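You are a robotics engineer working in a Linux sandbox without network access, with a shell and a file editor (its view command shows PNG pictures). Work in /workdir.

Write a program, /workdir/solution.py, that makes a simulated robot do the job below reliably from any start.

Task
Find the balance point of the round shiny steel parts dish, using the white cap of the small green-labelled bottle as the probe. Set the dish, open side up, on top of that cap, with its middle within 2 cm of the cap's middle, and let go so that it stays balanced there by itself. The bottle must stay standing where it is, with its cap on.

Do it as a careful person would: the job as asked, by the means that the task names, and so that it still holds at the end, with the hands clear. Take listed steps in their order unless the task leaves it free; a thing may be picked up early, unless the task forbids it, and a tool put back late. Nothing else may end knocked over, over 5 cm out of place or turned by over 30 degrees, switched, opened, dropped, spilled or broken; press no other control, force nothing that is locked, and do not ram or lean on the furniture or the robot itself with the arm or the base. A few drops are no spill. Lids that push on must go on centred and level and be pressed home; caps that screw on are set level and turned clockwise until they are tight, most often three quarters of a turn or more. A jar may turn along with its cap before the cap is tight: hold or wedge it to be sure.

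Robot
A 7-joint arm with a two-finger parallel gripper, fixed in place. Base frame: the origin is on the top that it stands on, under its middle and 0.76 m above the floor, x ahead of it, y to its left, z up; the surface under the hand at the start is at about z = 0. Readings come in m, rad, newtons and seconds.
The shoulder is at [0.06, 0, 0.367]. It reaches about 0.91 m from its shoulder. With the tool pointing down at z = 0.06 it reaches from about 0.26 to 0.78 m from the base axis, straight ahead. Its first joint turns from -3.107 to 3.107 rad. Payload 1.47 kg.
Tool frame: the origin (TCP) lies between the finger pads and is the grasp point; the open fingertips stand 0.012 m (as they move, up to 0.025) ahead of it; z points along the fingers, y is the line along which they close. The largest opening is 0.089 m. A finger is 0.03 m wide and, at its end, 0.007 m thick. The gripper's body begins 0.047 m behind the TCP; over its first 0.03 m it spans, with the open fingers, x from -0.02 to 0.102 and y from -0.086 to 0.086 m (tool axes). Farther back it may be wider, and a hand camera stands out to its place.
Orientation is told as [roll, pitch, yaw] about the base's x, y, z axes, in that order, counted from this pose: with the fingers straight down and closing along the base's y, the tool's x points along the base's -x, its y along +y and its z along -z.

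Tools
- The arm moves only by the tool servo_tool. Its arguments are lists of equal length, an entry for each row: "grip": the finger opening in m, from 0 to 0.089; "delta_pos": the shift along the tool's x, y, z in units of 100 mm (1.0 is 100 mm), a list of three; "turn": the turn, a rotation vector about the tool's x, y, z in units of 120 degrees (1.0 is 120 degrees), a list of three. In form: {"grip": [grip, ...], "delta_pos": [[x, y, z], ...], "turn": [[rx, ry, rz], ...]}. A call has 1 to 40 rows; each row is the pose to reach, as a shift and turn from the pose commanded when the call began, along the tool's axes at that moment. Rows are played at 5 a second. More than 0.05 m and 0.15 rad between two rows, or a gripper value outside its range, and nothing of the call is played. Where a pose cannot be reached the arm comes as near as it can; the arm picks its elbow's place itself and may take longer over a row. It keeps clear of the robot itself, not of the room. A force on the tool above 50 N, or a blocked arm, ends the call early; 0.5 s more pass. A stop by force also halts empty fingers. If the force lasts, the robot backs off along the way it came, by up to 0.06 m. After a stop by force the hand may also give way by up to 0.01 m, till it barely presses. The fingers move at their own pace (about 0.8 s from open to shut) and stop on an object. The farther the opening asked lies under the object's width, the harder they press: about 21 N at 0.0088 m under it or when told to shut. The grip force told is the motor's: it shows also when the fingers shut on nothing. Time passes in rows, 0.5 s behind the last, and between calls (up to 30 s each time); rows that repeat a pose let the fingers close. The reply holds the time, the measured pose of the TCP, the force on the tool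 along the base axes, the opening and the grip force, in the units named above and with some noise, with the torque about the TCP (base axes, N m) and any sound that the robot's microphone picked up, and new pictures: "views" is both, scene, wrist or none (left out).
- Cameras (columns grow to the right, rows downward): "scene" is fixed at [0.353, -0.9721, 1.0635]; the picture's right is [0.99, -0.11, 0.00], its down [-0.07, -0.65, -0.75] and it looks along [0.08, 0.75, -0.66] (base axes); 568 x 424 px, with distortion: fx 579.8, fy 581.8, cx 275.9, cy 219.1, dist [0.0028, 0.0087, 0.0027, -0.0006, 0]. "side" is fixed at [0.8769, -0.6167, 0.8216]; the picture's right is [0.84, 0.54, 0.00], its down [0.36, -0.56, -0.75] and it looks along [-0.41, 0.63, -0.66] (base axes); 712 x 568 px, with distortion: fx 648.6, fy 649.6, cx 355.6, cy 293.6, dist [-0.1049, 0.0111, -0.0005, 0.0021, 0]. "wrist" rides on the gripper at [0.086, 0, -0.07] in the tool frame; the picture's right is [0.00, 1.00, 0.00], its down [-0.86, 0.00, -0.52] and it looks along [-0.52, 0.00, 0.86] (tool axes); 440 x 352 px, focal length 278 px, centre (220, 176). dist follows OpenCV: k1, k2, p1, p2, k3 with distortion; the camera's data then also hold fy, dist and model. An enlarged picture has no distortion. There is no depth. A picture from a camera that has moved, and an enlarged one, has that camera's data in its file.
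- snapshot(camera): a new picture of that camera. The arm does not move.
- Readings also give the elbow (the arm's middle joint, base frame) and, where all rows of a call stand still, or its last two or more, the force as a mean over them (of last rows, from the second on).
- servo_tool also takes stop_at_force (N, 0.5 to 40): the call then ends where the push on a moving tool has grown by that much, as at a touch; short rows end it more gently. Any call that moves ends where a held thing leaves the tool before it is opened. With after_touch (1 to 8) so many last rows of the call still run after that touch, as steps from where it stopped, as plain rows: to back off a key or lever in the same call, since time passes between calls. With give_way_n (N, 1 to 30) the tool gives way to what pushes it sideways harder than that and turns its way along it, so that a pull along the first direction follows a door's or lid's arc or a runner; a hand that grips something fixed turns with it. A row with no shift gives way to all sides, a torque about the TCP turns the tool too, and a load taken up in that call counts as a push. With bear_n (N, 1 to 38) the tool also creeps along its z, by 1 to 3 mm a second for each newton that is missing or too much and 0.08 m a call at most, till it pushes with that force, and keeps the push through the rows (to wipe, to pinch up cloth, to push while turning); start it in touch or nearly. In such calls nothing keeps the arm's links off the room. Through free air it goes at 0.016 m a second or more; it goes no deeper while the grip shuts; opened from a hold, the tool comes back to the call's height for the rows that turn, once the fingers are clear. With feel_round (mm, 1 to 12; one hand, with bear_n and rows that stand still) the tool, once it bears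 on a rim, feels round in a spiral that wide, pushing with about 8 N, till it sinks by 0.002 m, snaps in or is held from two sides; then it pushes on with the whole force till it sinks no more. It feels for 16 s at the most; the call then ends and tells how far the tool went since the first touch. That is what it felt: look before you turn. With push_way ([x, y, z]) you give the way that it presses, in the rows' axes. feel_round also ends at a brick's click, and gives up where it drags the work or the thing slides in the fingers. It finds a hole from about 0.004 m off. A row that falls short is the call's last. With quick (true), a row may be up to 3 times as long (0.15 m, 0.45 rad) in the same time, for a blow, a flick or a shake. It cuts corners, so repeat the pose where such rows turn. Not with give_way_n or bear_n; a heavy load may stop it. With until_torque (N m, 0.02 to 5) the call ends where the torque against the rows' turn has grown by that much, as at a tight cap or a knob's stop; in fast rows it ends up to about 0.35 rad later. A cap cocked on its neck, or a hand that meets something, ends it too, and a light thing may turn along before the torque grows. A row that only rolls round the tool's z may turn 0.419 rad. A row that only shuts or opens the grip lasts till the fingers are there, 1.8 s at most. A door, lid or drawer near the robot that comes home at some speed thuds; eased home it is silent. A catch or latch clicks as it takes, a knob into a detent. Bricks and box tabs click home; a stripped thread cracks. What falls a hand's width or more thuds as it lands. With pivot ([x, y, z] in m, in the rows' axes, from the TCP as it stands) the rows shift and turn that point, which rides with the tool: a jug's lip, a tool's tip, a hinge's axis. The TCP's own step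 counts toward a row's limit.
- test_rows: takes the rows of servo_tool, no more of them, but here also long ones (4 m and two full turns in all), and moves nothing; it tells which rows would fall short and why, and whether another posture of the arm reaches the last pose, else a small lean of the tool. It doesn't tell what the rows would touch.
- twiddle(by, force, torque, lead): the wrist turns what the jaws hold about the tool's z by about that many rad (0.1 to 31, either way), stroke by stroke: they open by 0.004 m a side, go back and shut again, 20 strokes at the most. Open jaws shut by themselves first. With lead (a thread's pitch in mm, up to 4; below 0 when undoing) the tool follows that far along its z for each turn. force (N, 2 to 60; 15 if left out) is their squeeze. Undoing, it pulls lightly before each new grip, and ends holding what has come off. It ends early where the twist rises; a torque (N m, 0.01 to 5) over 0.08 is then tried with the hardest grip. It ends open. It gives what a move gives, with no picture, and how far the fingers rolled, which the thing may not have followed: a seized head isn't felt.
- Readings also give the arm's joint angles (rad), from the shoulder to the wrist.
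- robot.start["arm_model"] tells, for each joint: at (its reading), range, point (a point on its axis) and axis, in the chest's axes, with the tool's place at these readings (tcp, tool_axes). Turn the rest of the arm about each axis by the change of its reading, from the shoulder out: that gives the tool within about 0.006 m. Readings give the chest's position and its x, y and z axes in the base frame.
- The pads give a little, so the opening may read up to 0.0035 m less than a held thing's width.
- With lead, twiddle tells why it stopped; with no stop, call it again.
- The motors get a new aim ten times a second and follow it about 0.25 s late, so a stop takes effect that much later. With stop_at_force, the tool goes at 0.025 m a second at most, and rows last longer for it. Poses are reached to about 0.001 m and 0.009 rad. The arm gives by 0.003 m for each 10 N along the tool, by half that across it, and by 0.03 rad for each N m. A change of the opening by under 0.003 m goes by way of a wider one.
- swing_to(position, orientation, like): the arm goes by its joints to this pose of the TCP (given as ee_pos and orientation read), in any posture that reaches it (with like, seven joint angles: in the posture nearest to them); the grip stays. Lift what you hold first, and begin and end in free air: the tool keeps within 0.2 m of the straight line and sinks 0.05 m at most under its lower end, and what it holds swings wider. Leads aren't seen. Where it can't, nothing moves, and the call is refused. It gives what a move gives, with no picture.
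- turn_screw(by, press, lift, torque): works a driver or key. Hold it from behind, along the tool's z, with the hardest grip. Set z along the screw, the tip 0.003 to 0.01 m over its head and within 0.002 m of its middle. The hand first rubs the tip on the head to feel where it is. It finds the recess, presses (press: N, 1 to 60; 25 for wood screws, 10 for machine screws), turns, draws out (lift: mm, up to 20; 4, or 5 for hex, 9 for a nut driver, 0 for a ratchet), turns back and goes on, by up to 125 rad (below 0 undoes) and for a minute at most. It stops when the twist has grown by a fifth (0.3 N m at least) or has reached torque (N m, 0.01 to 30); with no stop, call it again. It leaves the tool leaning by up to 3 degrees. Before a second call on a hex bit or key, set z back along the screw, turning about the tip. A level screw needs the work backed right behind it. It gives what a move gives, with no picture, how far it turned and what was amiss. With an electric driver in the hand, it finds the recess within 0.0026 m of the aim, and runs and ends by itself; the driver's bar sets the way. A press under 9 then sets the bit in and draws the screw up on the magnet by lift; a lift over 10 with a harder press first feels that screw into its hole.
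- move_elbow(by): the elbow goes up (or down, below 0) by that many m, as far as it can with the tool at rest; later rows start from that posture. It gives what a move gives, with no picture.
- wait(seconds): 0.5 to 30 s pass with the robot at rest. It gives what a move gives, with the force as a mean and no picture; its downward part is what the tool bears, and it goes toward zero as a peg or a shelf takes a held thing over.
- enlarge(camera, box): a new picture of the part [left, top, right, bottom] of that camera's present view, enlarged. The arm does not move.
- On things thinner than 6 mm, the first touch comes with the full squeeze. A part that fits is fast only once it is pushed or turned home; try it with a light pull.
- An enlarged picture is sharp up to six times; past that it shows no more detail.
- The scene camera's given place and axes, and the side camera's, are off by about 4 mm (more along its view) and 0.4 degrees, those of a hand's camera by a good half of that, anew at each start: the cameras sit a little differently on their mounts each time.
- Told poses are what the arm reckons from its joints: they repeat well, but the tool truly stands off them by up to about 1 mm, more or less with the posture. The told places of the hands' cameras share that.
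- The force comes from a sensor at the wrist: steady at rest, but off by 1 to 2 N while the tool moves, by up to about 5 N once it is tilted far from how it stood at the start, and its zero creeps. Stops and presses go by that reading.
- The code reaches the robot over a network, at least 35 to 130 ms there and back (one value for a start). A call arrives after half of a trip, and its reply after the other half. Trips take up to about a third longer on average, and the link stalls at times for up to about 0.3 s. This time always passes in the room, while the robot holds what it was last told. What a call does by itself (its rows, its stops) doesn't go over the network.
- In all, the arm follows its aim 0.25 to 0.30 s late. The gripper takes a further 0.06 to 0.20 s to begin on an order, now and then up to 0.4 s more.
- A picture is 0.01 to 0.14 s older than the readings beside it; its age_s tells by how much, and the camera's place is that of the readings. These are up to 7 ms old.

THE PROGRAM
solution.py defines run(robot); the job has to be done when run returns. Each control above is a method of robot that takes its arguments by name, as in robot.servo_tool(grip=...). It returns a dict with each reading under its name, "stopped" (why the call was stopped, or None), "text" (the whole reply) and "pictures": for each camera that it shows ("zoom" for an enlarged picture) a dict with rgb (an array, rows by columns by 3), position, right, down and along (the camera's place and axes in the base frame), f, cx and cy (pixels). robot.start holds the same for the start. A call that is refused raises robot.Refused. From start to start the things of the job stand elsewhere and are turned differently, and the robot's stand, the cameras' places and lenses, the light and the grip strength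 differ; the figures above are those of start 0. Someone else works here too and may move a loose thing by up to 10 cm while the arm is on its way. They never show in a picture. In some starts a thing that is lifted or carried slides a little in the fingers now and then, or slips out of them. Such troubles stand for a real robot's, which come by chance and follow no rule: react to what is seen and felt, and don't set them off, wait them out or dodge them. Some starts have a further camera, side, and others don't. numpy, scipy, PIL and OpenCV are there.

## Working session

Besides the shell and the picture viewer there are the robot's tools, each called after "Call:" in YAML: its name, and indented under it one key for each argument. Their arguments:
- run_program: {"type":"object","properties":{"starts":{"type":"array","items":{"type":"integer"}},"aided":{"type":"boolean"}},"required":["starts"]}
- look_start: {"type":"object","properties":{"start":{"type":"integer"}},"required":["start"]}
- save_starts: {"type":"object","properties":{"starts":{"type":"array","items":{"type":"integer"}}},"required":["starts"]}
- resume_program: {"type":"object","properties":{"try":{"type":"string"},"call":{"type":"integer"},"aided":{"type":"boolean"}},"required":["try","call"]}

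Start 0 reads:
time_s: 0.0
ee_pos: [0.274, -0.2696, 0.3223]
orientation: [0.0, 0.0, 0.0]
contact_force: [0.0, 0.0, 0.0]
torque: [0.0, 0.0, 0.0]
grip_width: 0.0887
finger_force: 0.0
joint angles: [-1.004, -0.424, 0.094, 2.464, 0.044, 1.1, 2.204]
elbow: [0.025, 0.0639, 0.6559]
chest position: [0.0001, 0.0, 0.367]
chest axes: [[1.0, 0.0, 0.0], [0.0, 1.0, 0.0], [0.0, 0.0, 1.0]]
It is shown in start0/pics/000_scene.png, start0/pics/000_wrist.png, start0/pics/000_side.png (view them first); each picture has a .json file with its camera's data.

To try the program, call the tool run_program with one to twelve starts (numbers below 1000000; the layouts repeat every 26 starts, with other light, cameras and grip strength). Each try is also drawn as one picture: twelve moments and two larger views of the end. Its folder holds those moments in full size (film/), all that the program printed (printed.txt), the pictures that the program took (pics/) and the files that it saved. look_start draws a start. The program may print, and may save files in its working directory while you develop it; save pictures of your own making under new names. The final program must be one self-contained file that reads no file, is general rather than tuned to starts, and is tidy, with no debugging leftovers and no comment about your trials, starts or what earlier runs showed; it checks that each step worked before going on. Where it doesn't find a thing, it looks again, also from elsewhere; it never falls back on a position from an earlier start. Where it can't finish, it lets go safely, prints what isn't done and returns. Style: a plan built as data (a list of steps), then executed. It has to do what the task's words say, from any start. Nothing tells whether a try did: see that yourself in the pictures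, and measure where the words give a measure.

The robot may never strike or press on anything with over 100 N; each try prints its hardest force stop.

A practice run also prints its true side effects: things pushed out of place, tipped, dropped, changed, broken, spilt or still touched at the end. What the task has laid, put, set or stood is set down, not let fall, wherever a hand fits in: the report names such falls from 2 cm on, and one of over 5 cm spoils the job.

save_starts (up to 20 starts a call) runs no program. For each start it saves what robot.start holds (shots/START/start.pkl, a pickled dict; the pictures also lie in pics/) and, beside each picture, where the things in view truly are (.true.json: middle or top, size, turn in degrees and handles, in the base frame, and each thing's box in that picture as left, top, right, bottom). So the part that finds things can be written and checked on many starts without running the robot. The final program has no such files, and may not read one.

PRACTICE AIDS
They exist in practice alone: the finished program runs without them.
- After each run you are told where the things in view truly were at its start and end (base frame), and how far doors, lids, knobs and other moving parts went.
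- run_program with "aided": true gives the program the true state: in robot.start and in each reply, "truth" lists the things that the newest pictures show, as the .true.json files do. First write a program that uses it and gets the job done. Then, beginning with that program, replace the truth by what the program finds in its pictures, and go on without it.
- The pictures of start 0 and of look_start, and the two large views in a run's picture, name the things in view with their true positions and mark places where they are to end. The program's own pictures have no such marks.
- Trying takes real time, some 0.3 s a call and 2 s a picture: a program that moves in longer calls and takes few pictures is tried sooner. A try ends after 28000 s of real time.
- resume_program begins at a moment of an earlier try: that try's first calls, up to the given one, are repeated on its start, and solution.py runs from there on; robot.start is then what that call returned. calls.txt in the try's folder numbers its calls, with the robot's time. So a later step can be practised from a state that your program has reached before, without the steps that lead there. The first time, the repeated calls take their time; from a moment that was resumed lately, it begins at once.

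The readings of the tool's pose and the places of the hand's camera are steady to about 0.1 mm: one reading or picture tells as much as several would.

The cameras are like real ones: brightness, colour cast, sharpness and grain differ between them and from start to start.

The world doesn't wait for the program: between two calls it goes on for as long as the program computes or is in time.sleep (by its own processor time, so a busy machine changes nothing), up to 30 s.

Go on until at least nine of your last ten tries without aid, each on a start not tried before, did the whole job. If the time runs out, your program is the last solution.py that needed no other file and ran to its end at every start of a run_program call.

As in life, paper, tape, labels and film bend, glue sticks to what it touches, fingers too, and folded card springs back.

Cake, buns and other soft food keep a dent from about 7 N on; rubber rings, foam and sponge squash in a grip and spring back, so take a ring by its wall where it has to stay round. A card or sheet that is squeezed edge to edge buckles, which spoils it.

```bash
cd /workdir; ls -laR . | head -50; cat start0/pics/*.json; nproc; free -g; python3 --version
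```

```text
.:
total 16
drwxr-xr-x  4 agent agent 4096 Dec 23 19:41 .
drwxr-xr-x 22 root  root  4096 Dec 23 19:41 ..
drwxr-xr-x  2 agent agent 4096 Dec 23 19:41 pics
drwxr-xr-x  3 agent agent 4096 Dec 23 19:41 start0

./pics:
total 8
drwxr-xr-x 2 agent agent 4096 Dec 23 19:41 .
drwxr-xr-x 4 agent agent 4096 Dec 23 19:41 ..

./start0:
total 12
drwxr-xr-x 3 agent agent 4096 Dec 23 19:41 .
drwxr-xr-x 4 agent agent 4096 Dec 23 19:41 ..
drwxr-xr-x 2 agent agent 4096 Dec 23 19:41 pics

./start0/pics:
total 1144
drwxr-xr-x 2 agent agent   4096 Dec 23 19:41 .
drwxr-xr-x 3 agent agent   4096 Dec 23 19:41 ..
-rw-r--r-- 1 agent agent    272 Jan  1  1970 000_scene.json
-rw-r--r-- 1 agent agent 383048 Jan  1  1970 000_scene.png
-rw-r--r-- 1 agent agent    277 Jan  1  1970 000_side.json
-rw-r--r-- 1 agent agent 543414 Jan  1  1970 000_side.png
-rw-r--r-- 1 agent agent    197 Jan  1  1970 000_wrist.json
-rw-r--r-- 1 agent agent 220524 Jan  1  1970 000_wrist.png
{"position": [0.353, -0.9721, 1.0635], "right": [0.9942, -0.108, 0.0], "down": [-0.071, -0.654, -0.7532], "along": [0.0813, 0.7488, -0.6578], "f": 579.8, "cx": 275.9, "cy": 219.1, "fy": 581.8, "dist": [0.0028, 0.0087, 0.0027, -0.0006, 0], "model": "radial", "age_s": 0.07}{"position": [0.8769, -0.6167, 0.8216], "right": [0.8386, 0.5447, 0.0], "down": [0.3622, -0.5576, -0.7469], "along": [-0.4068, 0.6264, -0.6649], "f": 648.6, "cx": 355.6, "cy": 293.6, "fy": 649.6, "dist": [-0.1049, 0.0111, -0.0005, 0.0021, 0], "model": "radial", "age_s": 0.063}{"position": [0.188, -0.2701, 0.3933], "right": [-0.0004, 1.0, -0.0022], "down": [0.8557, 0.0015, 0.5176], "along": [0.5176, -0.0017, -0.8557], "f": 278.2, "cx": 220.0, "cy": 176.0, "age_s": 0.034}2
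               total        used        free      shared  buff/cache   available
Mem:               3           0           3           0           0           3
Swap:              0           0           0
Python 3.13.15
```

View /workdir/start0/pics/000_scene.png

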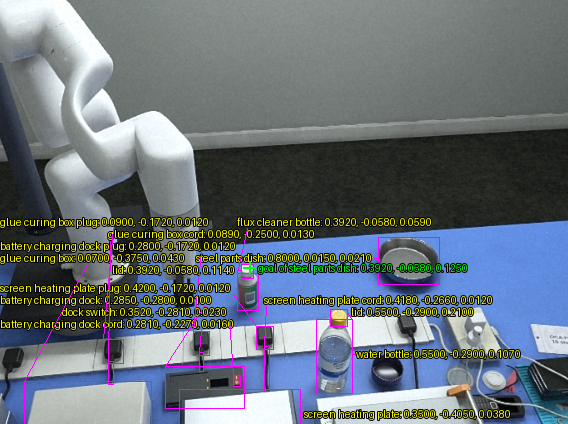

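View /workdir/start0/pics/000_wrist.png

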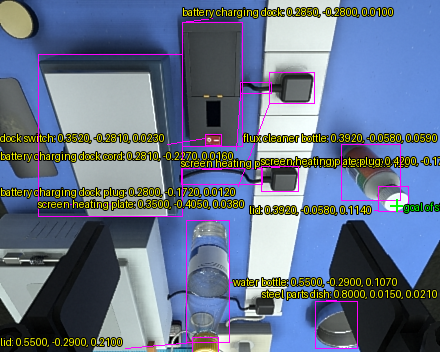

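View /workdir/start0/pics/000_side.png

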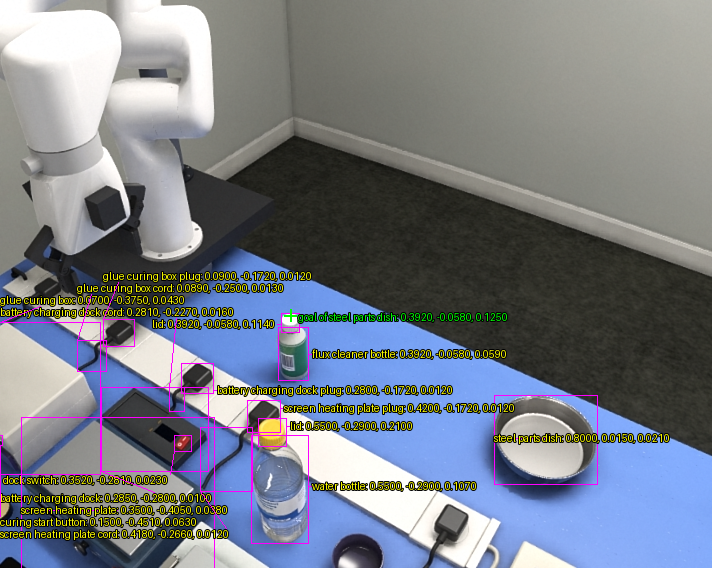

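Call:
save_starts:
  starts: [0,1,2,3,4,5,6,7,8,9,10,11,12,13,14,15,16,17,18,19]

```text
shots/0: start.pkl, pics/000_scene.true.json, pics/000_wrist.true.json, pics/000_side.true.json
shots/1: start.pkl, pics/000_scene.true.json, pics/000_wrist.true.json, pics/000_side.true.json
shots/2: start.pkl, pics/000_scene.true.json, pics/000_wrist.true.json, pics/000_side.true.json
shots/3: start.pkl, pics/000_scene.true.json, pics/000_wrist.true.json, pics/000_side.true.json
shots/4: start.pkl, pics/000_scene.true.json, pics/000_wrist.true.json, pics/000_side.true.json
shots/5: start.pkl, pics/000_scene.true.json, pics/000_wrist.true.json, pics/000_side.true.json
shots/6: start.pkl, pics/000_scene.true.json, pics/000_wrist.true.json, pics/000_side.true.json
shots/7: start.pkl, pics/000_scene.true.json, pics/000_wrist.true.json, pics/000_side.true.json
shots/8: start.pkl, pics/000_scene.true.json, pics/000_wrist.true.json, pics/000_side.true.json
shots/9: start.pkl, pics/000_scene.true.json, pics/000_wrist.true.json, pics/000_side.true.json
shots/10: start.pkl, pics/000_scene.true.json, pics/000_wrist.true.json, pics/000_side.true.json
shots/11: start.pkl, pics/000_scene.true.json, pics/000_wrist.true.json, pics/000_side.true.json
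shots/12: start.pkl, pics/000_scene.true.json, pics/000_wrist.true.json, pics/000_side.true.json
shots/13: start.pkl, pics/000_scene.true.json, pics/000_wrist.true.json, pics/000_side.true.json
shots/14: start.pkl, pics/000_scene.true.json, pics/000_wrist.true.json, pics/000_side.true.json
shots/15: start.pkl, pics/000_scene.true.json, pics/000_wrist.true.json, pics/000_side.true.json
shots/16: start.pkl, pics/000_scene.true.json, pics/000_wrist.true.json, pics/000_side.true.json
shots/17: start.pkl, pics/000_scene.true.json, pics/000_wrist.true.json, pics/000_side.true.json
shots/18: start.pkl, pics/000_scene.true.json, pics/000_wrist.true.json, pics/000_side.true.json
shots/19: start.pkl, pics/000_scene.true.json, pics/000_wrist.true.json, pics/000_side.true.json
```

```bash
cd /workdir; ls shots/0 shots/0/pics; cat shots/0/pics/000_scene.true.json; echo; python3 -c "
import pickle,numpy as np
s=pickle.load(open('shots/0/start.pkl','rb'))
for k,v in s.items():
    if k=='pictures':
        for c,p in v.items(): print(c,{a:(b.shape if a=='rgb' else b) for a,b in p.items()})
    else: print(k,repr(v))
"; pip list 2>/dev/null
```

```text
shots/0:
pics
start.pkl

shots/0/pics:
000_scene.json
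000_scene.png
000_scene.true.json
000_side.json
000_side.png
000_side.true.json
000_wrist.json
000_wrist.png
000_wrist.true.json
{"time_s": 0.0, "things": [{"name": "steel parts dish", "centre": [0.8, 0.015, 0.021], "size": [0.15, 0.146, 0.042], "yaw": 0.0, "tilt": 0, "foot_top_z": [0.0, 0.042], "box": [378, 237, 439, 284]}, {"name": "lid", "centre": [0.392, -0.058, 0.114], "size": [0.028, 0.028, 0.016], "yaw": -132.0, "tilt": 0, "foot_top_z": [0.106, 0.122], "box": [241, 264, 253, 278]}, {"name": "lid", "centre": [0.55, -0.29, 0.21], "size": [0.032, 0.032, 0.013], "yaw": 10.0, "tilt": 0, "foot_top_z": [0.204, 0.217], "box": [330, 309, 347, 326]}, {"name": "battery charging dock cord", "centre": [0.281, -0.227, 0.016], "corners": [[0.28, -0.202, 0.023], [0.28, -0.202, 0.023], [0.28, -0.242, 0.004], [0.29, -0.245, 0.008]], "top_z": 0.031, "box": [199, 352, 203, 371]}, {"name": "dock switch", "centre": [0.352, -0.281, 0.023], "handles": [[0.352, -0.281, 0.026]], "moves": "turns", "axis": [-1.0, 0.0, 0.0], "pivot": [0.352, -0.28, 0.019], "now": -12.0, "shut_open": [-12.0, 12.0], "box": [233, 375, 240, 386]}, {"name": "battery charging dock", "centre": [0.285, -0.28, 0.01], "size": [0.16, 0.07, 0.019], "yaw": 0.0, "tilt": 0, "foot_top_z": [0.0, 0.019], "box": [165, 366, 244, 408]}, {"name": "battery charging dock plug", "centre": [0.28, -0.172, 0.012], "size": [0.036, 0.04, 0.043], "yaw": 0.0, "tilt": 0, "foot_top_z": [-0.01, 0.033], "box": [193, 331, 209, 355]}, {"name": "screen heating plate", "centre": [0.35, -0.405, 0.038], "size": [0.22, 0.14, 0.076], "yaw": 0.0, "tilt": 0, "foot_top_z": [0.0, 0.076], "box": [179, 389, 300, 440]}, {"name": "curing start button", "centre": [0.15, -0.451, 0.063], "handles": [[0.15, -0.452, 0.063]], "moves": "slides", "axis": [0.0, 1.0, 0.0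], "now": -0.0, "shut_open": [0.0, 0.002]}, {"name": "screen heating plate cord", "centre": [0.418, -0.266, 0.012], "corners": [[0.42, -0.202, 0.023], [0.42, -0.202, 0.023], [0.42, -0.335, 0.02], [0.42, -0.335, 0.02]], "top_z": 0.03, "box": [264, 346, 269, 391]}, {"name": "screen heating plate plug", "centre": [0.42, -0.172, 0.012], "size": [0.036, 0.04, 0.043], "yaw": 0.0, "tilt": 0, "foot_top_z": [-0.01, 0.033], "box": [256, 326, 273, 349]}, {"name": "glue curing box", "centre": [0.07, -0.375, 0.043], "size": [0.21, 0.15, 0.085], "yaw": 0.0, "tilt": 0, "foot_top_z": [0.0, 0.085], "box": [24, 381, 151, 441]}, {"name": "glue curing box cord", "centre": [0.089, -0.25, 0.013], "corners": [[0.09, -0.202, 0.023], [0.09, -0.202, 0.023], [0.09, -0.3, 0.02], [0.09, -0.3, 0.02]], "top_z": 0.03, "box": [108, 361, 113, 384]}, {"name": "water bottle", "centre": [0.55, -0.29, 0.107], "size": [0.064, 0.064, 0.213], "yaw": 10.0, "tilt": 0, "foot_top_z": [0.0, 0.213], "box": [316, 319, 352, 393]}, {"name": "flux cleaner bottle", "centre": [0.392, -0.058, 0.059], "size": [0.046, 0.046, 0.118], "yaw": -132.0, "tilt": 0, "foot_top_z": [0.0, 0.118], "box": [237, 273, 258, 310]}, {"name": "glue curing box plug", "centre": [0.09, -0.172, 0.012], "size": [0.036, 0.04, 0.043], "yaw": 0.0, "tilt": 0, "foot_top_z": [-0.01, 0.033], "box": [103, 339, 123, 363]}]}
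stopped None
text 'time_s: 0.0\nee_pos: [0.274, -0.2696, 0.3223]\norientation: [0.0, 0.0, 0.0]\ncontact_force: [0.0, 0.0, 0.0]\ntorque: [0.0, 0.0, 0.0]\ngrip_width: 0.0887\nfinger_force: 0.0\njoint angles: [-1.004, -0.424, 0.094, 2.464, 0.044, 1.1, 2.204]\nelbow: [0.025, 0.0639, 0.6559]\nchest position: [0.0001, 0.0, 0.367]\nchest axes: [[1.0, 0.0, 0.0], [0.0, 1.0, 0.0], [0.0, 0.0, 1.0]]'
time_s 0.0
ee_pos [0.274, -0.2696, 0.3223]
orientation [0.0, 0.0, 0.0]
contact_force [0.0, 0.0, 0.0]
torque [0.0, 0.0, 0.0]
grip_width 0.0887
finger_force 0.0
joint angles [-1.004, -0.424, 0.094, 2.464, 0.044, 1.1, 2.204]
elbow [0.025, 0.0639, 0.6559]
chest position [0.0001, 0.0, 0.367]
chest axes [[1.0, 0.0, 0.0], [0.0, 1.0, 0.0], [0.0, 0.0, 1.0]]
scene {'position': array([ 0.353 , -0.9721,  1.0635]), 'right': array([ 0.9942, -0.108 ,  0.    ]), 'down': array([-0.071 , -0.654 , -0.7532]), 'along': array([ 0.0813,  0.7488, -0.6578]), 'f': 579.8, 'cx': 275.9, 'cy': 219.1, 'fy': 581.8, 'dist': array([ 0.0028,  0.0087,  0.0027, -0.0006,  0.    ]), 'model': 'radial', 'age_s': 0.07, 'rgb': (424, 568, 3)}
wrist {'position': array([ 0.188 , -0.2701,  0.3933]), 'right': array([-4.0e-04,  1.0e+00, -2.2e-03]), 'down': array([0.8557, 0.0015, 0.5176]), 'along': array([ 0.5176, -0.0017, -0.8557]), 'f': 278.2, 'cx': 220.0, 'cy': 176.0, 'age_s': 0.034, 'rgb': (352, 440, 3)}
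side {'position': array([ 0.8769, -0.6167,  0.8216]), 'right': array([0.8386, 0.5447, 0.    ]), 'down': array([ 0.3622, -0.5576, -0.7469]), 'along': array([-0.4068,  0.6264, -0.6649]), 'f': 648.6, 'cx': 355.6, 'cy': 293.6, 'fy': 649.6, 'dist': array([-0.1049,  0.0111, -0.0005,  0.0021,  0.    ]), 'model': 'radial', 'age_s': 0.063, 'rgb': (568, 712, 3)}
arm_model {'at': [-1.00409, -0.42359, 0.09425, 2.46458, 0.04311, 1.09921, 2.20418], 'range': [[-3.05433, 3.05433], [-2.02458, 2.05949], [-3.05433, 3.05433], [-0.05236, 3.15905], [-3.05433, 3.05433], [-1.65806, 3.10669], [-3.05433, 3.05433]], 'point': [[0.06, 0.0, 0.0], [0.06, 0.0, 0.0], [-0.0047, 0.1016, 0.2671], [0.0251, 0.0641, 0.2886], [0.2291, -0.2083, 0.2021], [0.2291, -0.2083, 0.2021], [0.274, -0.2696, 0.1051]], 'axis': [[0.0, 0.0, 1.0], [0.8437, 0.5368, 0.0], [-0.2207, 0.3468, 0.9116], [0.7939, 0.6069, -0.0387], [0.527, -0.7184, -0.4541], [0.8062, 0.5916, -0.0002], [-0.0001, -0.0002, -1.0]], 'slides': [False, False, False, False, False, False, False], 'tcp': [0.274, -0.2696, -0.0447], 'tool_axes': [[-1.0, 0.0003, 0.0001], [0.0003, 1.0, -0.0002], [-0.0001, -0.0002, -1.0]]}
```

Call:
save_starts:
  starts: [20,21,22,23,24,25,26,27,28,29,30,31,32,33,34,35,36,37,38,39]

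```text
shots/20: start.pkl, pics/000_scene.true.json, pics/000_wrist.true.json, pics/000_side.true.json
shots/21: start.pkl, pics/000_scene.true.json, pics/000_wrist.true.json, pics/000_side.true.json
shots/22: start.pkl, pics/000_scene.true.json, pics/000_wrist.true.json, pics/000_side.true.json
shots/23: start.pkl, pics/000_scene.true.json, pics/000_wrist.true.json, pics/000_side.true.json
shots/24: start.pkl, pics/000_scene.true.json, pics/000_wrist.true.json, pics/000_side.true.json
shots/25: start.pkl, pics/000_scene.true.json, pics/000_wrist.true.json, pics/000_side.true.json
shots/26: start.pkl, pics/000_scene.true.json, pics/000_wrist.true.json, pics/000_side.true.json
shots/27: start.pkl, pics/000_scene.true.json, pics/000_wrist.true.json, pics/000_side.true.json
shots/28: start.pkl, pics/000_scene.true.json, pics/000_wrist.true.json, pics/000_side.true.json
shots/29: start.pkl, pics/000_scene.true.json, pics/000_wrist.true.json, pics/000_side.true.json
shots/30: start.pkl, pics/000_scene.true.json, pics/000_wrist.true.json, pics/000_side.true.json
shots/31: start.pkl, pics/000_scene.true.json, pics/000_wrist.true.json, pics/000_side.true.json
shots/32: start.pkl, pics/000_scene.true.json, pics/000_wrist.true.json, pics/000_side.true.json
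shots/33: start.pkl, pics/000_scene.true.json, pics/000_wrist.true.json, pics/000_side.true.json
shots/34: start.pkl, pics/000_scene.true.json, pics/000_wrist.true.json, pics/000_side.true.json
shots/35: start.pkl, pics/000_scene.true.json, pics/000_wrist.true.json, pics/000_side.true.json
shots/36: start.pkl, pics/000_scene.true.json, pics/000_wrist.true.json, pics/000_side.true.json
shots/37: start.pkl, pics/000_scene.true.json, pics/000_wrist.true.json, pics/000_side.true.json
shots/38: start.pkl, pics/000_scene.true.json, pics/000_wrist.true.json, pics/000_side.true.json
shots/39: start.pkl, pics/000_scene.true.json, pics/000_wrist.true.json, pics/000_side.true.json
```

```bash
cd /workdir; cat > summ.py <<'E'
import pickle,json,glob,sys,numpy as np
for i in sorted(int(p.split('/')[1]) for p in glob.glob('shots/*')):
    s=pickle.load(open(f'shots/{i}/start.pkl','rb'))
    th={}
    for c in s['pictures']:
        for t in json.load(open(f'shots/{i}/pics/000_{c}.true.json'))['things']:
            th[(t['name'],tuple(t['centre']))]=t
    d=[t for k,t in th.items() if k[0]=='steel parts dish']
    b=[t for k,t in th.items() if k[0]=='flux cleaner bottle']
    w=[t for k,t in th.items() if k[0]=='water bottle']
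    print(i,list(s['pictures']),s['ee_pos'],s['orientation'],'D',[(t['centre'],t['size'],t['yaw']) for t in d],'B',[(t['centre'],t['size']) for t in b],'W',[t['centre'] for t in w], np.round(s['pictures']['scene']['position'],2), s['chest position'])
E
python3 summ.py
python3 - <<'E'
import pickle,numpy as np
from PIL import Image
for k in range(3):
  W=Image.new('RGB',(568*3,424*3))
  for j in range(9):
    i=k*9+j
    s=pickle.load(open(f'/workdir/shots/{i}/start.pkl','rb'))
    W.paste(Image.fromarray(s['pictures']['scene']['rgb']).resize((568,424)),((j%3)*568,(j//3)*424))
  W.save(f'/tmp/sc{k}.png')
E
```

```text
0 ['scene', 'wrist', 'side'] [0.274, -0.2696, 0.3223] [0.0, 0.0, 0.0] D [([0.8, 0.015, 0.021], [0.15, 0.146, 0.042], 0.0)] B [([0.392, -0.058, 0.059], [0.046, 0.046, 0.118])] W [[0.55, -0.29, 0.107]] [ 0.35 -0.97  1.06] [0.0001, 0.0, 0.367]
1 ['scene', 'wrist', 'side'] [0.4587, -0.0638, 0.316] [0.0, 0.0, 0.002] D [([0.8, 0.015, 0.021], [0.15, 0.146, 0.042], 0.0)] B [([0.383, 0.064, 0.059], [0.046, 0.046, 0.118])] W [[0.55, -0.29, 0.107]] [0.8  0.48 0.87] [0.0, 0.0, 0.367]
2 ['scene', 'wrist', 'side'] [0.4573, 0.0695, 0.28] [-0.002, 0.0, 0.0] D [([0.75, 0.015, 0.021], [0.15, 0.146, 0.042], 0.0)] B [([0.343, -0.031, 0.059], [0.046, 0.046, 0.118])] W [[0.5, -0.29, 0.107]] [1.28 0.   1.09] [-0.0001, 0.0, 0.3669]
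3 ['scene', 'wrist', 'side'] [0.269, -0.252, 0.3679] [0.0, -0.002, 0.0] D [([0.8, 0.015, 0.021], [0.15, 0.146, 0.042], 0.0)] B [([0.419, -0.061, 0.059], [0.046, 0.046, 0.118])] W [[0.55, -0.29, 0.107]] [ 1.02 -0.65  0.65] [0.0001, 0.0, 0.367]
4 ['scene', 'wrist', 'side'] [0.445, 0.1005, 0.3502] [0.002, -0.002, 0.0] D [([0.8, 0.015, 0.021], [0.15, 0.146, 0.042], 0.0)] B [([0.428, 0.109, 0.059], [0.046, 0.046, 0.118])] W [] [0.83 0.44 0.87] [0.0001, -0.0, 0.367]
5 ['scene', 'wrist', 'side'] [0.4593, -0.0549, 0.3308] [-0.002, 0.0, 0.0] D [([0.85, 0.015, 0.021], [0.15, 0.146, 0.042], 0.0)] B [([0.44, 0.012, 0.059], [0.046, 0.046, 0.118])] W [[0.6, -0.29, 0.107]] [1.1  0.12 0.86] [0.0, -0.0001, 0.367]
6 ['scene', 'wrist', 'side'] [0.4507, 0.0387, 0.3676] [0.0, 0.0, 0.0] D [([0.8, 0.015, 0.021], [0.15, 0.146, 0.042], 0.0)] B [([0.481, -0.1, 0.059], [0.046, 0.046, 0.118])] W [[0.55, -0.29, 0.107]] [ 1.23 -0.2   0.65] [0.0001, 0.0, 0.367]
7 ['scene', 'wrist', 'side'] [0.4629, 0.2049, 0.313] [0.0, 0.0, -0.002] D [([0.8, 0.015, 0.021], [0.15, 0.146, 0.042], 0.0)] B [([0.383, 0.117, 0.059], [0.046, 0.046, 0.118])] W [] [1.19 0.1  0.72] [-0.0001, -0.0001, 0.3671]
8 ['scene', 'wrist', 'side'] [0.3325, -0.2339, 0.3173] [0.0, 0.0, 0.0] D [([0.75, 0.015, 0.021], [0.15, 0.146, 0.042], 0.0)] B [([0.406, 0.018, 0.059], [0.046, 0.046, 0.118])] W [[0.5, -0.29, 0.107]] [ 1.   -0.39  0.81] [0.0001, -0.0, 0.367]
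9 ['scene', 'wrist', 'side'] [0.4223, -0.1892, 0.3371] [-0.002, 0.0, 0.002] D [([0.8, 0.015, 0.021], [0.15, 0.146, 0.042], 0.0)] B [([0.377, -0.058, 0.059], [0.046, 0.046, 0.118])] W [[0.55, -0.29, 0.107]] [1.04 0.4  0.74] [-0.0002, 0.0, 0.3671]
10 ['scene', 'wrist', 'side'] [0.4415, -0.1388, 0.3143] [0.0, 0.0, 0.0] D [([0.75, 0.015, 0.021], [0.15, 0.146, 0.042], 0.0)] B [([0.356, 0.02, 0.059], [0.046, 0.046, 0.118])] W [[0.5, -0.29, 0.107]] [0.8  0.35 0.9 ] [0.0001, -0.0, 0.367]
11 ['scene', 'wrist', 'side'] [0.3956, -0.3085, 0.3105] [0.0, 0.0, -0.002] D [([0.75, 0.015, 0.021], [0.15, 0.146, 0.042], 0.0)] B [] W [[0.5, -0.29, 0.107]] [ 1.13 -0.17  0.79] [0.0002, -0.0, 0.3669]
12 ['scene', 'wrist', 'side'] [0.4583, -0.0656, 0.3461] [0.0, 0.0, 0.002] D [([0.85, 0.015, 0.021], [0.15, 0.146, 0.042], 0.0)] B [([0.41, 0.09, 0.059], [0.046, 0.046, 0.118])] W [[0.6, -0.29, 0.107]] [ 1.21 -0.75  0.88] [0.0, 0.0, 0.367]
13 ['scene', 'wrist', 'side'] [0.359, 0.3624, 0.3047] [0.0, 0.0, 0.0] D [([0.8, 0.015, 0.021], [0.15, 0.146, 0.042], 0.0)] B [([0.414, 0.043, 0.059], [0.046, 0.046, 0.118])] W [] [ 0.74 -0.34  0.86] [-0.0002, -0.0002, 0.367]
14 ['scene', 'wrist', 'side'] [0.4559, 0.082, 0.2967] [0.0, 0.0, 0.0] D [([0.85, 0.015, 0.021], [0.15, 0.146, 0.042], 0.0)] B [([0.382, 0.109, 0.059], [0.046, 0.046, 0.118])] W [] [0.99 0.64 1.18] [0.0002, 0.0001, 0.3669]
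15 ['scene', 'wrist', 'side'] [0.4334, 0.0351, 0.3571] [0.0, 0.0, 0.0] D [([0.85, 0.015, 0.021], [0.15, 0.146, 0.042], 0.0)] B [([0.471, -0.033, 0.059], [0.046, 0.046, 0.118])] W [] [ 1.29 -0.16  0.61] [-0.0002, -0.0001, 0.3669]
16 ['scene', 'wrist', 'side'] [0.4301, -0.17, 0.3271] [-0.003, 0.0, 0.004] D [([0.8, 0.015, 0.021], [0.15, 0.146, 0.042], 0.0)] B [([0.433, 0.004, 0.059], [0.046, 0.046, 0.118])] W [[0.55, -0.29, 0.107]] [0.72 0.54 0.8 ] [0.0001, -0.0001, 0.367]
17 ['scene', 'wrist', 'side'] [0.4215, 0.1908, 0.3466] [0.0, 0.0, 0.0] D [([0.8, 0.015, 0.021], [0.15, 0.146, 0.042], 0.0)] B [([0.377, 0.065, 0.059], [0.046, 0.046, 0.118])] W [] [ 0.92 -0.21  0.9 ] [0.0001, 0.0001, 0.3669]
18 ['scene', 'wrist', 'side'] [0.4451, 0.1281, 0.3241] [0.0, 0.0, 0.0] D [([0.75, 0.015, 0.021], [0.15, 0.146, 0.042], 0.0)] B [([0.307, -0.067, 0.059], [0.046, 0.046, 0.118])] W [] [ 0.96 -0.47  0.71] [0.0002, 0.0001, 0.367]
19 ['scene', 'wrist', 'side'] [0.2842, 0.238, 0.2862] [0.0, 0.0, 0.0] D [([0.8, 0.015, 0.021], [0.15, 0.146, 0.042], 0.0)] B [] W [] [ 0.58 -0.57  0.63] [0.0001, 0.0001, 0.3671]
20 ['scene', 'wrist', 'side'] [0.451, -0.105, 0.3341] [0.0, 0.0, 0.002] D [([0.75, 0.015, 0.021], [0.15, 0.146, 0.042], 0.0)] B [([0.604, 0.078, 0.059], [0.046, 0.046, 0.118])] W [[0.5, -0.29, 0.107]] [0.88 0.32 0.82] [-0.0001, -0.0, 0.367]
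21 ['scene', 'wrist', 'side'] [0.4302, -0.1564, 0.3091] [0.0, 0.0, 0.0] D [([0.75, 0.015, 0.021], [0.15, 0.146, 0.042], 0.0)] B [([0.418, 0.07, 0.059], [0.046, 0.046, 0.118])] W [[0.5, -0.29, 0.107]] [1.05 0.25 0.77] [0.0002, -0.0002, 0.367]
22 ['scene', 'wrist', 'side'] [0.4289, 0.0872, 0.3644] [0.0, 0.0, 0.0] D [([0.75, 0.015, 0.021], [0.15, 0.146, 0.042], 0.0)] B [([0.381, 0.129, 0.059], [0.046, 0.046, 0.118])] W [] [0.48 0.58 0.84] [-0.0, 0.0, 0.3671]
23 ['scene', 'wrist', 'side'] [0.4613, 0.2695, 0.2784] [-0.002, -0.002, 0.002] D [([0.75, 0.015, 0.021], [0.15, 0.146, 0.042], 0.0)] B [([0.408, 0.071, 0.059], [0.046, 0.046, 0.118])] W [] [ 0.96 -0.44  0.6 ] [-0.0001, 0.0001, 0.367]
24 ['scene', 'wrist', 'side'] [0.4689, -0.015, 0.3313] [0.0, 0.0, 0.0] D [([0.8, 0.015, 0.021], [0.15, 0.146, 0.042], 0.0)] B [([0.389, 0.071, 0.059], [0.046, 0.046, 0.118])] W [[0.55, -0.29, 0.107]] [ 0.12 -0.62  0.62] [0.0, -0.0, 0.3672]
25 ['scene', 'wrist', 'side'] [0.2755, 0.2438, 0.2958] [0.0, 0.0, -0.002] D [([0.8, 0.015, 0.021], [0.15, 0.146, 0.042], 0.0)] B [([0.545, 0.053, 0.059], [0.046, 0.046, 0.118])] W [] [1.08 0.46 0.71] [0.0001, -0.0001, 0.367]
26 ['scene', 'wrist', 'side'] [0.4425, -0.1356, 0.3184] [0.0, 0.0, 0.0] D [([0.8, 0.015, 0.021], [0.15, 0.146, 0.042], 0.0)] B [([0.392, -0.058, 0.059], [0.046, 0.046, 0.118])] W [[0.55, -0.29, 0.107]] [0.88 0.59 0.69] [-0.0001, -0.0001, 0.367]
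27 ['scene', 'wrist', 'side'] [0.461, 0.0413, 0.3528] [-0.005, 0.0, 0.002] D [([0.8, 0.015, 0.021], [0.15, 0.146, 0.042], 0.0)] B [([0.383, 0.064, 0.059], [0.046, 0.046, 0.118])] W [[0.55, -0.29, 0.107]] [0.66 0.56 0.85] [0.0, 0.0001, 0.3669]
28 ['scene', 'wrist', 'side'] [0.3409, 0.1126, 0.3027] [0.0, 0.0, 0.0] D [([0.75, 0.015, 0.021], [0.15, 0.146, 0.042], 0.0)] B [([0.343, -0.031, 0.059], [0.046, 0.046, 0.118])] W [] [ 1.16 -0.2   0.65] [0.0, -0.0001, 0.3671]
29 ['scene', 'wrist', 'side'] [0.4059, 0.347, 0.373] [0.0, 0.0, 0.0] D [([0.8, 0.015, 0.021], [0.15, 0.146, 0.042], 0.0)] B [] W [] [1.09 0.51 0.74] [0.0001, 0.0, 0.367]
30 ['scene', 'wrist', 'side'] [0.3884, 0.1591, 0.3095] [0.0, 0.0, 0.0] D [([0.8, 0.015, 0.021], [0.15, 0.146, 0.042], 0.0)] B [([0.428, 0.109, 0.059], [0.046, 0.046, 0.118])] W [] [ 0.62 -0.45  0.87] [0.0001, -0.0, 0.3671]
31 ['scene', 'wrist', 'side'] [0.3713, -0.2961, 0.3139] [0.0, 0.0, 0.0] D [([0.85, 0.015, 0.021], [0.15, 0.146, 0.042], 0.0)] B [] W [[0.6, -0.29, 0.107]] [1.23 0.07 0.77] [0.0002, -0.0, 0.3671]
32 ['scene', 'wrist', 'side'] [0.4573, 0.0728, 0.3371] [-0.002, 0.0, -0.002] D [([0.8, 0.015, 0.021], [0.15, 0.146, 0.042], 0.0)] B [([0.481, -0.1, 0.059], [0.046, 0.046, 0.118])] W [] [ 1.19 -0.05  0.73] [-0.0, 0.0001, 0.3669]
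33 ['scene', 'wrist', 'side'] [0.3984, 0.142, 0.3243] [0.0, 0.0, 0.0] D [([0.8, 0.015, 0.021], [0.15, 0.146, 0.042], 0.0)] B [([0.383, 0.117, 0.059], [0.046, 0.046, 0.118])] W [] [ 1.   -0.06  0.9 ] [0.0001, 0.0, 0.367]
34 ['scene', 'wrist', 'side'] [0.4708, -0.1657, 0.2853] [0.0, 0.0, 0.0] D [([0.75, 0.015, 0.021], [0.15, 0.146, 0.042], 0.0)] B [([0.406, 0.018, 0.059], [0.046, 0.046, 0.118])] W [[0.5, -0.29, 0.107]] [1.36 0.07 1.02] [0.0004, 0.0, 0.367]
35 ['scene', 'wrist', 'side'] [0.3573, -0.3002, 0.2867] [0.002, 0.0, -0.002] D [([0.8, 0.015, 0.021], [0.15, 0.146, 0.042], 0.0)] B [([0.377, -0.058, 0.059], [0.046, 0.046, 0.118])] W [[0.55, -0.29, 0.107]] [0.77 0.53 0.79] [0.0, 0.0001, 0.367]
36 ['scene', 'wrist', 'side'] [0.4439, 0.1314, 0.3065] [0.0, 0.0, 0.0] D [([0.75, 0.015, 0.021], [0.15, 0.146, 0.042], 0.0)] B [([0.356, 0.02, 0.059], [0.046, 0.046, 0.118])] W [] [ 1.11 -0.33  0.62] [-0.0001, -0.0, 0.3669]
37 ['scene', 'wrist', 'side'] [0.4571, -0.0757, 0.3606] [0.0, 0.0, 0.0] D [([0.75, 0.015, 0.021], [0.15, 0.146, 0.042], 0.0)] B [([0.376, 0.011, 0.059], [0.046, 0.046, 0.118])] W [[0.5, -0.29, 0.107]] [0.7  0.5  0.85] [-0.0, 0.0, 0.3668]
38 ['scene', 'wrist', 'side'] [0.3838, 0.2587, 0.3677] [0.0, 0.0, 0.0] D [([0.85, 0.015, 0.021], [0.15, 0.146, 0.042], 0.0)] B [([0.41, 0.09, 0.059], [0.046, 0.046, 0.118])] W [] [0.69 0.7  0.81] [0.0, -0.0, 0.3669]
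39 ['scene', 'wrist', 'side'] [0.4364, -0.2677, 0.3358] [0.0, 0.0, 0.0] D [([0.8, 0.015, 0.021], [0.15, 0.146, 0.042], 0.0)] B [([0.414, 0.043, 0.059], [0.046, 0.046, 0.118])] W [[0.55, -0.29, 0.107]] [ 1.11 -0.28  0.83] [-0.0001, -0.0001, 0.3671]
```

View /tmp/sc0.png

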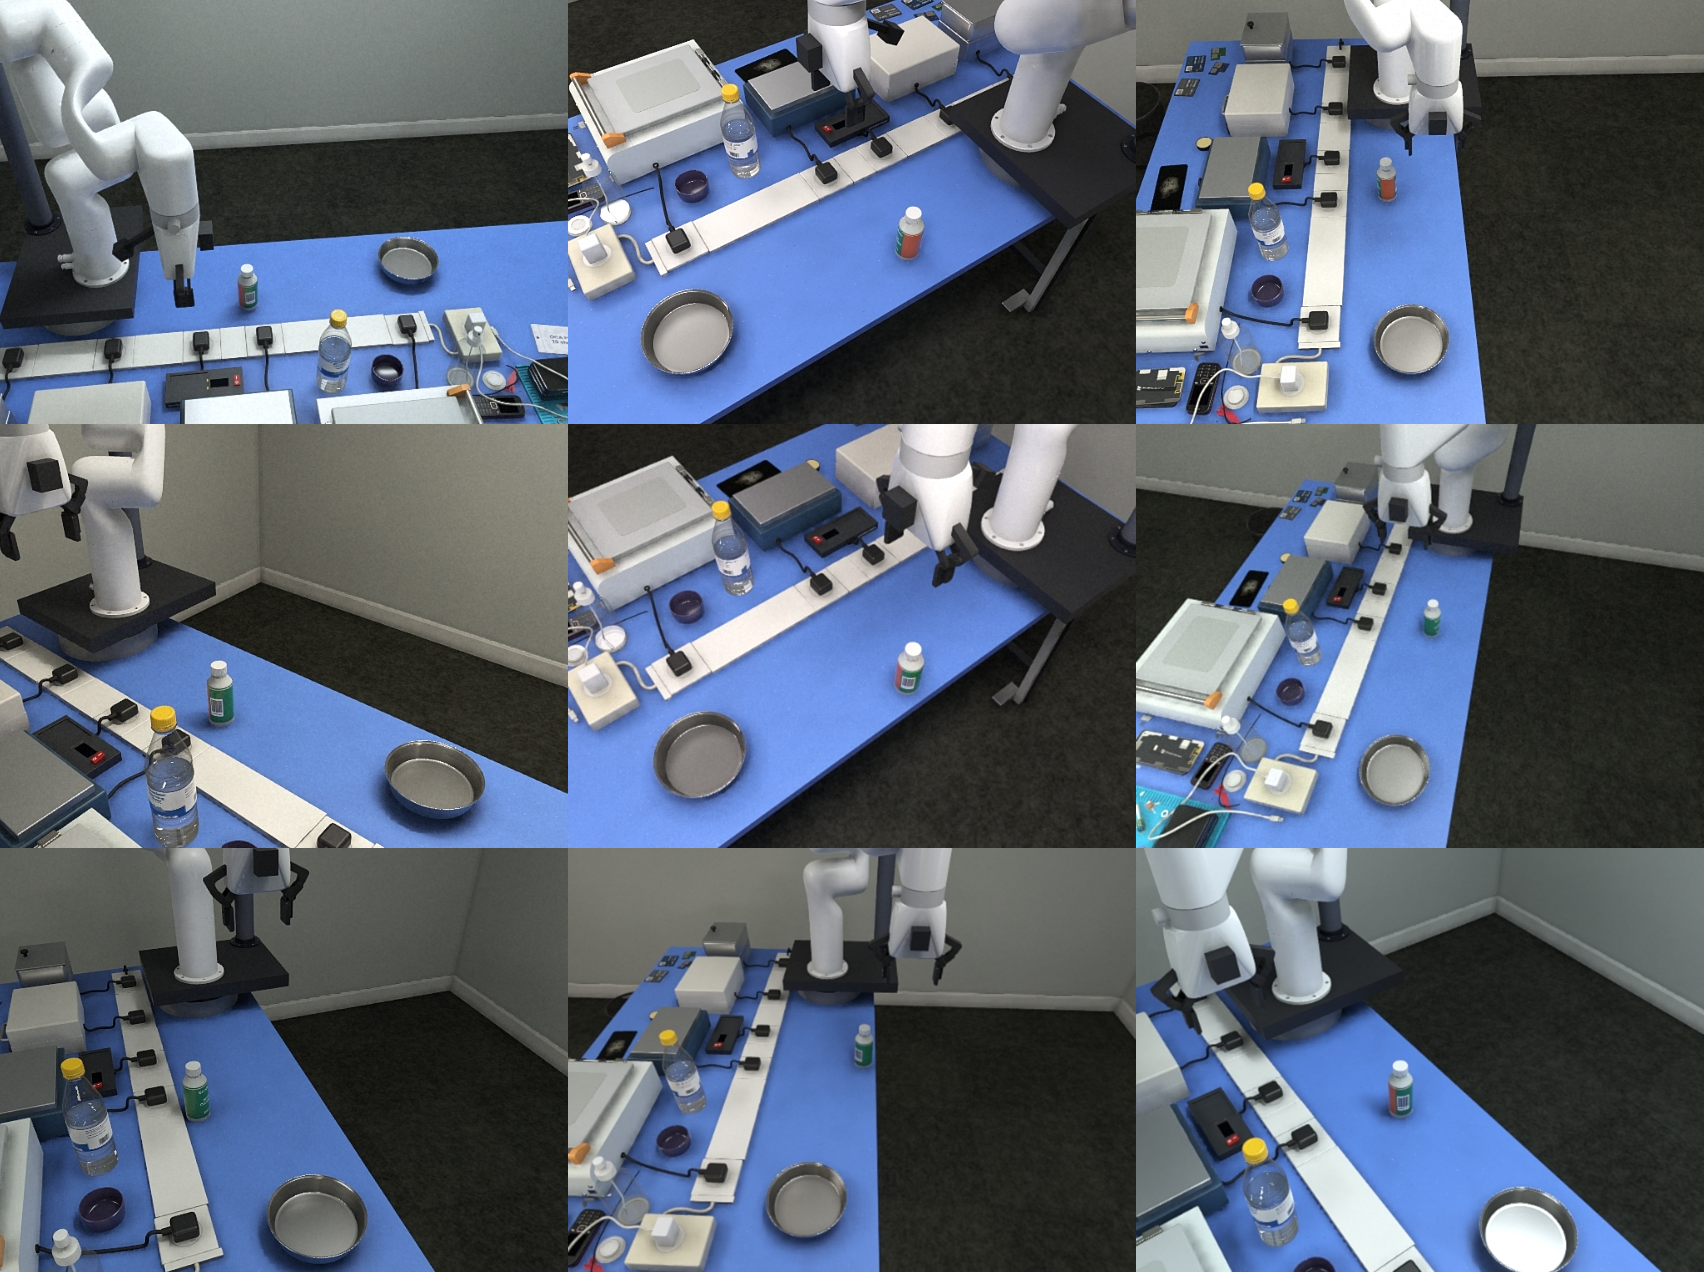

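```bash
cd /workdir; python3 - <<'E'
import pickle,numpy as np
from PIL import Image
W=Image.new('RGB',(440*4,352*3))
for j in range(12):
    i=j+1
    s=pickle.load(open(f'/workdir/shots/{i}/start.pkl','rb'))
    W.paste(Image.fromarray(s['pictures']['wrist']['rgb']),((j%4)*440,(j//4)*352))
W.save(f'/tmp/wr0.png')
for i in range(40):
    s=pickle.load(open(f'/workdir/shots/{i}/start.pkl','rb'))
    p=s['pictures']
    print(i,[(c,p[c]['rgb'].shape[:2],p[c]['f'],np.round(p[c]['position'],2).tolist()) for c in p])
E
```

```text
0 [('scene', (424, 568), 579.8, [0.35, -0.97, 1.06]), ('wrist', (352, 440), 278.2, [0.19, -0.27, 0.39]), ('side', (568, 712), 648.6, [0.88, -0.62, 0.82])]
1 [('scene', (424, 568), 542.2, [0.8, 0.48, 0.87]), ('wrist', (352, 440), 278.2, [0.37, -0.06, 0.39]), ('side', (568, 712), 671.7, [1.01, -0.3, 0.83])]
2 [('scene', (424, 568), 579.8, [1.28, 0.0, 1.09]), ('wrist', (352, 440), 278.2, [0.37, 0.07, 0.35]), ('side', (568, 712), 702.9, [0.23, -0.52, 0.83])]
3 [('scene', (424, 568), 564.4, [1.02, -0.65, 0.65]), ('wrist', (352, 440), 278.2, [0.18, -0.25, 0.44]), ('side', (568, 712), 533.4, [1.09, 0.41, 0.65])]
4 [('scene', (424, 568), 535.0, [0.83, 0.44, 0.87]), ('wrist', (352, 440), 278.2, [0.36, 0.1, 0.42]), ('side', (568, 712), 615.1, [0.93, -0.27, 0.87])]
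5 [('scene', (424, 568), 378.9, [1.1, 0.12, 0.86]), ('wrist', (352, 440), 278.2, [0.37, -0.05, 0.4]), ('side', (568, 712), 620.0, [0.67, 0.56, 0.86])]
6 [('scene', (424, 568), 495.2, [1.23, -0.2, 0.65]), ('wrist', (352, 440), 278.2, [0.37, 0.04, 0.44]), ('side', (568, 712), 702.9, [0.13, -0.56, 0.65])]
7 [('scene', (424, 568), 401.5, [1.19, 0.1, 0.72]), ('wrist', (352, 440), 278.2, [0.38, 0.2, 0.38]), ('side', (568, 712), 583.9, [0.28, -0.53, 0.78])]
8 [('scene', (424, 568), 553.0, [1.0, -0.39, 0.81]), ('wrist', (352, 440), 278.2, [0.25, -0.23, 0.39]), ('side', (568, 712), 526.4, [0.98, 0.28, 0.81])]
9 [('scene', (424, 568), 425.5, [1.04, 0.4, 0.74]), ('wrist', (352, 440), 278.2, [0.34, -0.19, 0.41]), ('side', (568, 712), 702.9, [1.03, -0.69, 1.12])]
10 [('scene', (424, 568), 576.3, [0.8, 0.35, 0.9]), ('wrist', (352, 440), 278.2, [0.36, -0.14, 0.38]), ('side', (568, 712), 702.9, [1.0, -0.49, 0.7])]
11 [('scene', (424, 568), 439.5, [1.13, -0.17, 0.79]), ('wrist', (352, 440), 278.2, [0.31, -0.31, 0.38]), ('side', (568, 712), 702.9, [0.7, -0.8, 0.71])]
12 [('scene', (424, 568), 579.8, [1.21, -0.75, 0.88]), ('wrist', (352, 440), 278.2, [0.37, -0.07, 0.42]), ('side', (568, 712), 634.8, [0.87, 0.67, 0.69])]
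13 [('scene', (424, 568), 489.1, [0.74, -0.34, 0.86]), ('wrist', (352, 440), 278.2, [0.27, 0.36, 0.38]), ('side', (568, 712), 702.9, [0.07, -0.32, 0.75])]
14 [('scene', (424, 568), 579.8, [0.99, 0.64, 1.18]), ('wrist', (352, 440), 278.2, [0.37, 0.08, 0.37]), ('side', (568, 712), 702.9, [-0.0, 0.94, 0.85])]
15 [('scene', (424, 568), 476.6, [1.29, -0.16, 0.61]), ('wrist', (352, 440), 278.2, [0.35, 0.03, 0.43]), ('side', (568, 712), 653.4, [1.01, 0.61, 0.61])]
16 [('scene', (424, 568), 579.8, [0.72, 0.54, 0.8]), ('wrist', (352, 440), 278.2, [0.34, -0.17, 0.4]), ('side', (568, 712), 581.3, [1.11, -0.23, 0.8])]
17 [('scene', (424, 568), 444.6, [0.92, -0.21, 0.9]), ('wrist', (352, 440), 278.2, [0.34, 0.19, 0.42]), ('side', (568, 712), 602.8, [0.38, 0.64, 0.83])]
18 [('scene', (424, 568), 579.8, [0.96, -0.47, 0.71]), ('wrist', (352, 440), 278.2, [0.36, 0.13, 0.39]), ('side', (568, 712), 539.8, [1.1, 0.31, 0.71])]
19 [('scene', (424, 568), 579.8, [0.58, -0.57, 0.63]), ('wrist', (352, 440), 278.2, [0.2, 0.24, 0.36]), ('side', (568, 712), 621.7, [1.19, -0.17, 0.63])]
20 [('scene', (424, 568), 504.6, [0.88, 0.32, 0.82]), ('wrist', (352, 440), 278.2, [0.37, -0.1, 0.41]), ('side', (568, 712), 702.9, [1.39, 0.05, 0.96])]
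21 [('scene', (424, 568), 416.1, [1.05, 0.25, 0.77]), ('wrist', (352, 440), 278.2, [0.34, -0.16, 0.38]), ('side', (568, 712), 702.9, [0.97, -0.44, 0.77])]
22 [('scene', (424, 568), 527.6, [0.48, 0.58, 0.84]), ('wrist', (352, 440), 278.2, [0.34, 0.09, 0.44]), ('side', (568, 712), 654.0, [0.47, -0.67, 0.63])]
23 [('scene', (424, 568), 553.1, [0.96, -0.44, 0.6]), ('wrist', (352, 440), 278.2, [0.38, 0.27, 0.35]), ('side', (568, 712), 623.3, [0.24, -0.39, 0.82])]
24 [('scene', (424, 568), 579.8, [0.12, -0.62, 0.62]), ('wrist', (352, 440), 278.2, [0.38, -0.01, 0.4]), ('side', (568, 712), 526.3, [1.21, 0.18, 0.67])]
25 [('scene', (424, 568), 490.8, [1.08, 0.46, 0.71]), ('wrist', (352, 440), 278.2, [0.19, 0.24, 0.37]), ('side', (568, 712), 691.9, [0.74, -0.59, 0.58])]
26 [('scene', (424, 568), 558.9, [0.88, 0.59, 0.69]), ('wrist', (352, 440), 278.2, [0.36, -0.14, 0.39]), ('side', (568, 712), 579.6, [1.22, -0.13, 0.69])]
27 [('scene', (424, 568), 532.3, [0.66, 0.56, 0.85]), ('wrist', (352, 440), 278.2, [0.37, 0.04, 0.42]), ('side', (568, 712), 702.9, [0.95, -0.8, 0.98])]
28 [('scene', (424, 568), 467.8, [1.16, -0.2, 0.65]), ('wrist', (352, 440), 278.2, [0.26, 0.11, 0.37]), ('side', (568, 712), 648.5, [0.93, 0.59, 0.65])]
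29 [('scene', (424, 568), 483.2, [1.09, 0.51, 0.74]), ('wrist', (352, 440), 278.2, [0.32, 0.35, 0.44]), ('side', (568, 712), 566.4, [1.09, -0.25, 0.74])]
30 [('scene', (424, 568), 564.5, [0.62, -0.45, 0.87]), ('wrist', (352, 440), 278.2, [0.3, 0.16, 0.38]), ('side', (568, 712), 683.3, [0.81, 0.47, 0.87])]
31 [('scene', (424, 568), 401.7, [1.23, 0.07, 0.77]), ('wrist', (352, 440), 278.2, [0.29, -0.3, 0.38]), ('side', (568, 712), 662.7, [1.01, -0.71, 0.68])]
32 [('scene', (424, 568), 434.8, [1.19, -0.05, 0.73]), ('wrist', (352, 440), 278.2, [0.37, 0.07, 0.41]), ('side', (568, 712), 672.8, [0.87, 0.64, 0.6])]
33 [('scene', (424, 568), 393.3, [1.0, -0.06, 0.9]), ('wrist', (352, 440), 278.2, [0.31, 0.14, 0.4]), ('side', (568, 712), 702.9, [0.91, 0.63, 1.18])]
34 [('scene', (424, 568), 579.8, [1.36, 0.07, 1.02]), ('wrist', (352, 440), 278.2, [0.38, -0.17, 0.36]), ('side', (568, 712), 594.6, [0.87, 0.45, 0.78])]
35 [('scene', (424, 568), 517.0, [0.77, 0.53, 0.79]), ('wrist', (352, 440), 278.2, [0.27, -0.3, 0.36]), ('side', (568, 712), 636.3, [1.13, -0.37, 0.79])]
36 [('scene', (424, 568), 519.6, [1.11, -0.33, 0.62]), ('wrist', (352, 440), 278.2, [0.36, 0.13, 0.38]), ('side', (568, 712), 702.9, [1.05, 0.49, 0.62])]
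37 [('scene', (424, 568), 579.8, [0.7, 0.5, 0.85]), ('wrist', (352, 440), 278.2, [0.37, -0.08, 0.43]), ('side', (568, 712), 702.9, [1.24, -0.01, 1.12])]
38 [('scene', (424, 568), 548.7, [0.69, 0.7, 0.81]), ('wrist', (352, 440), 278.2, [0.3, 0.26, 0.44]), ('side', (568, 712), 503.0, [1.17, -0.05, 0.78])]
39 [('scene', (424, 568), 469.4, [1.11, -0.28, 0.83]), ('wrist', (352, 440), 278.2, [0.35, -0.27, 0.41]), ('side', (568, 712), 619.0, [0.71, 0.51, 0.82])]
```

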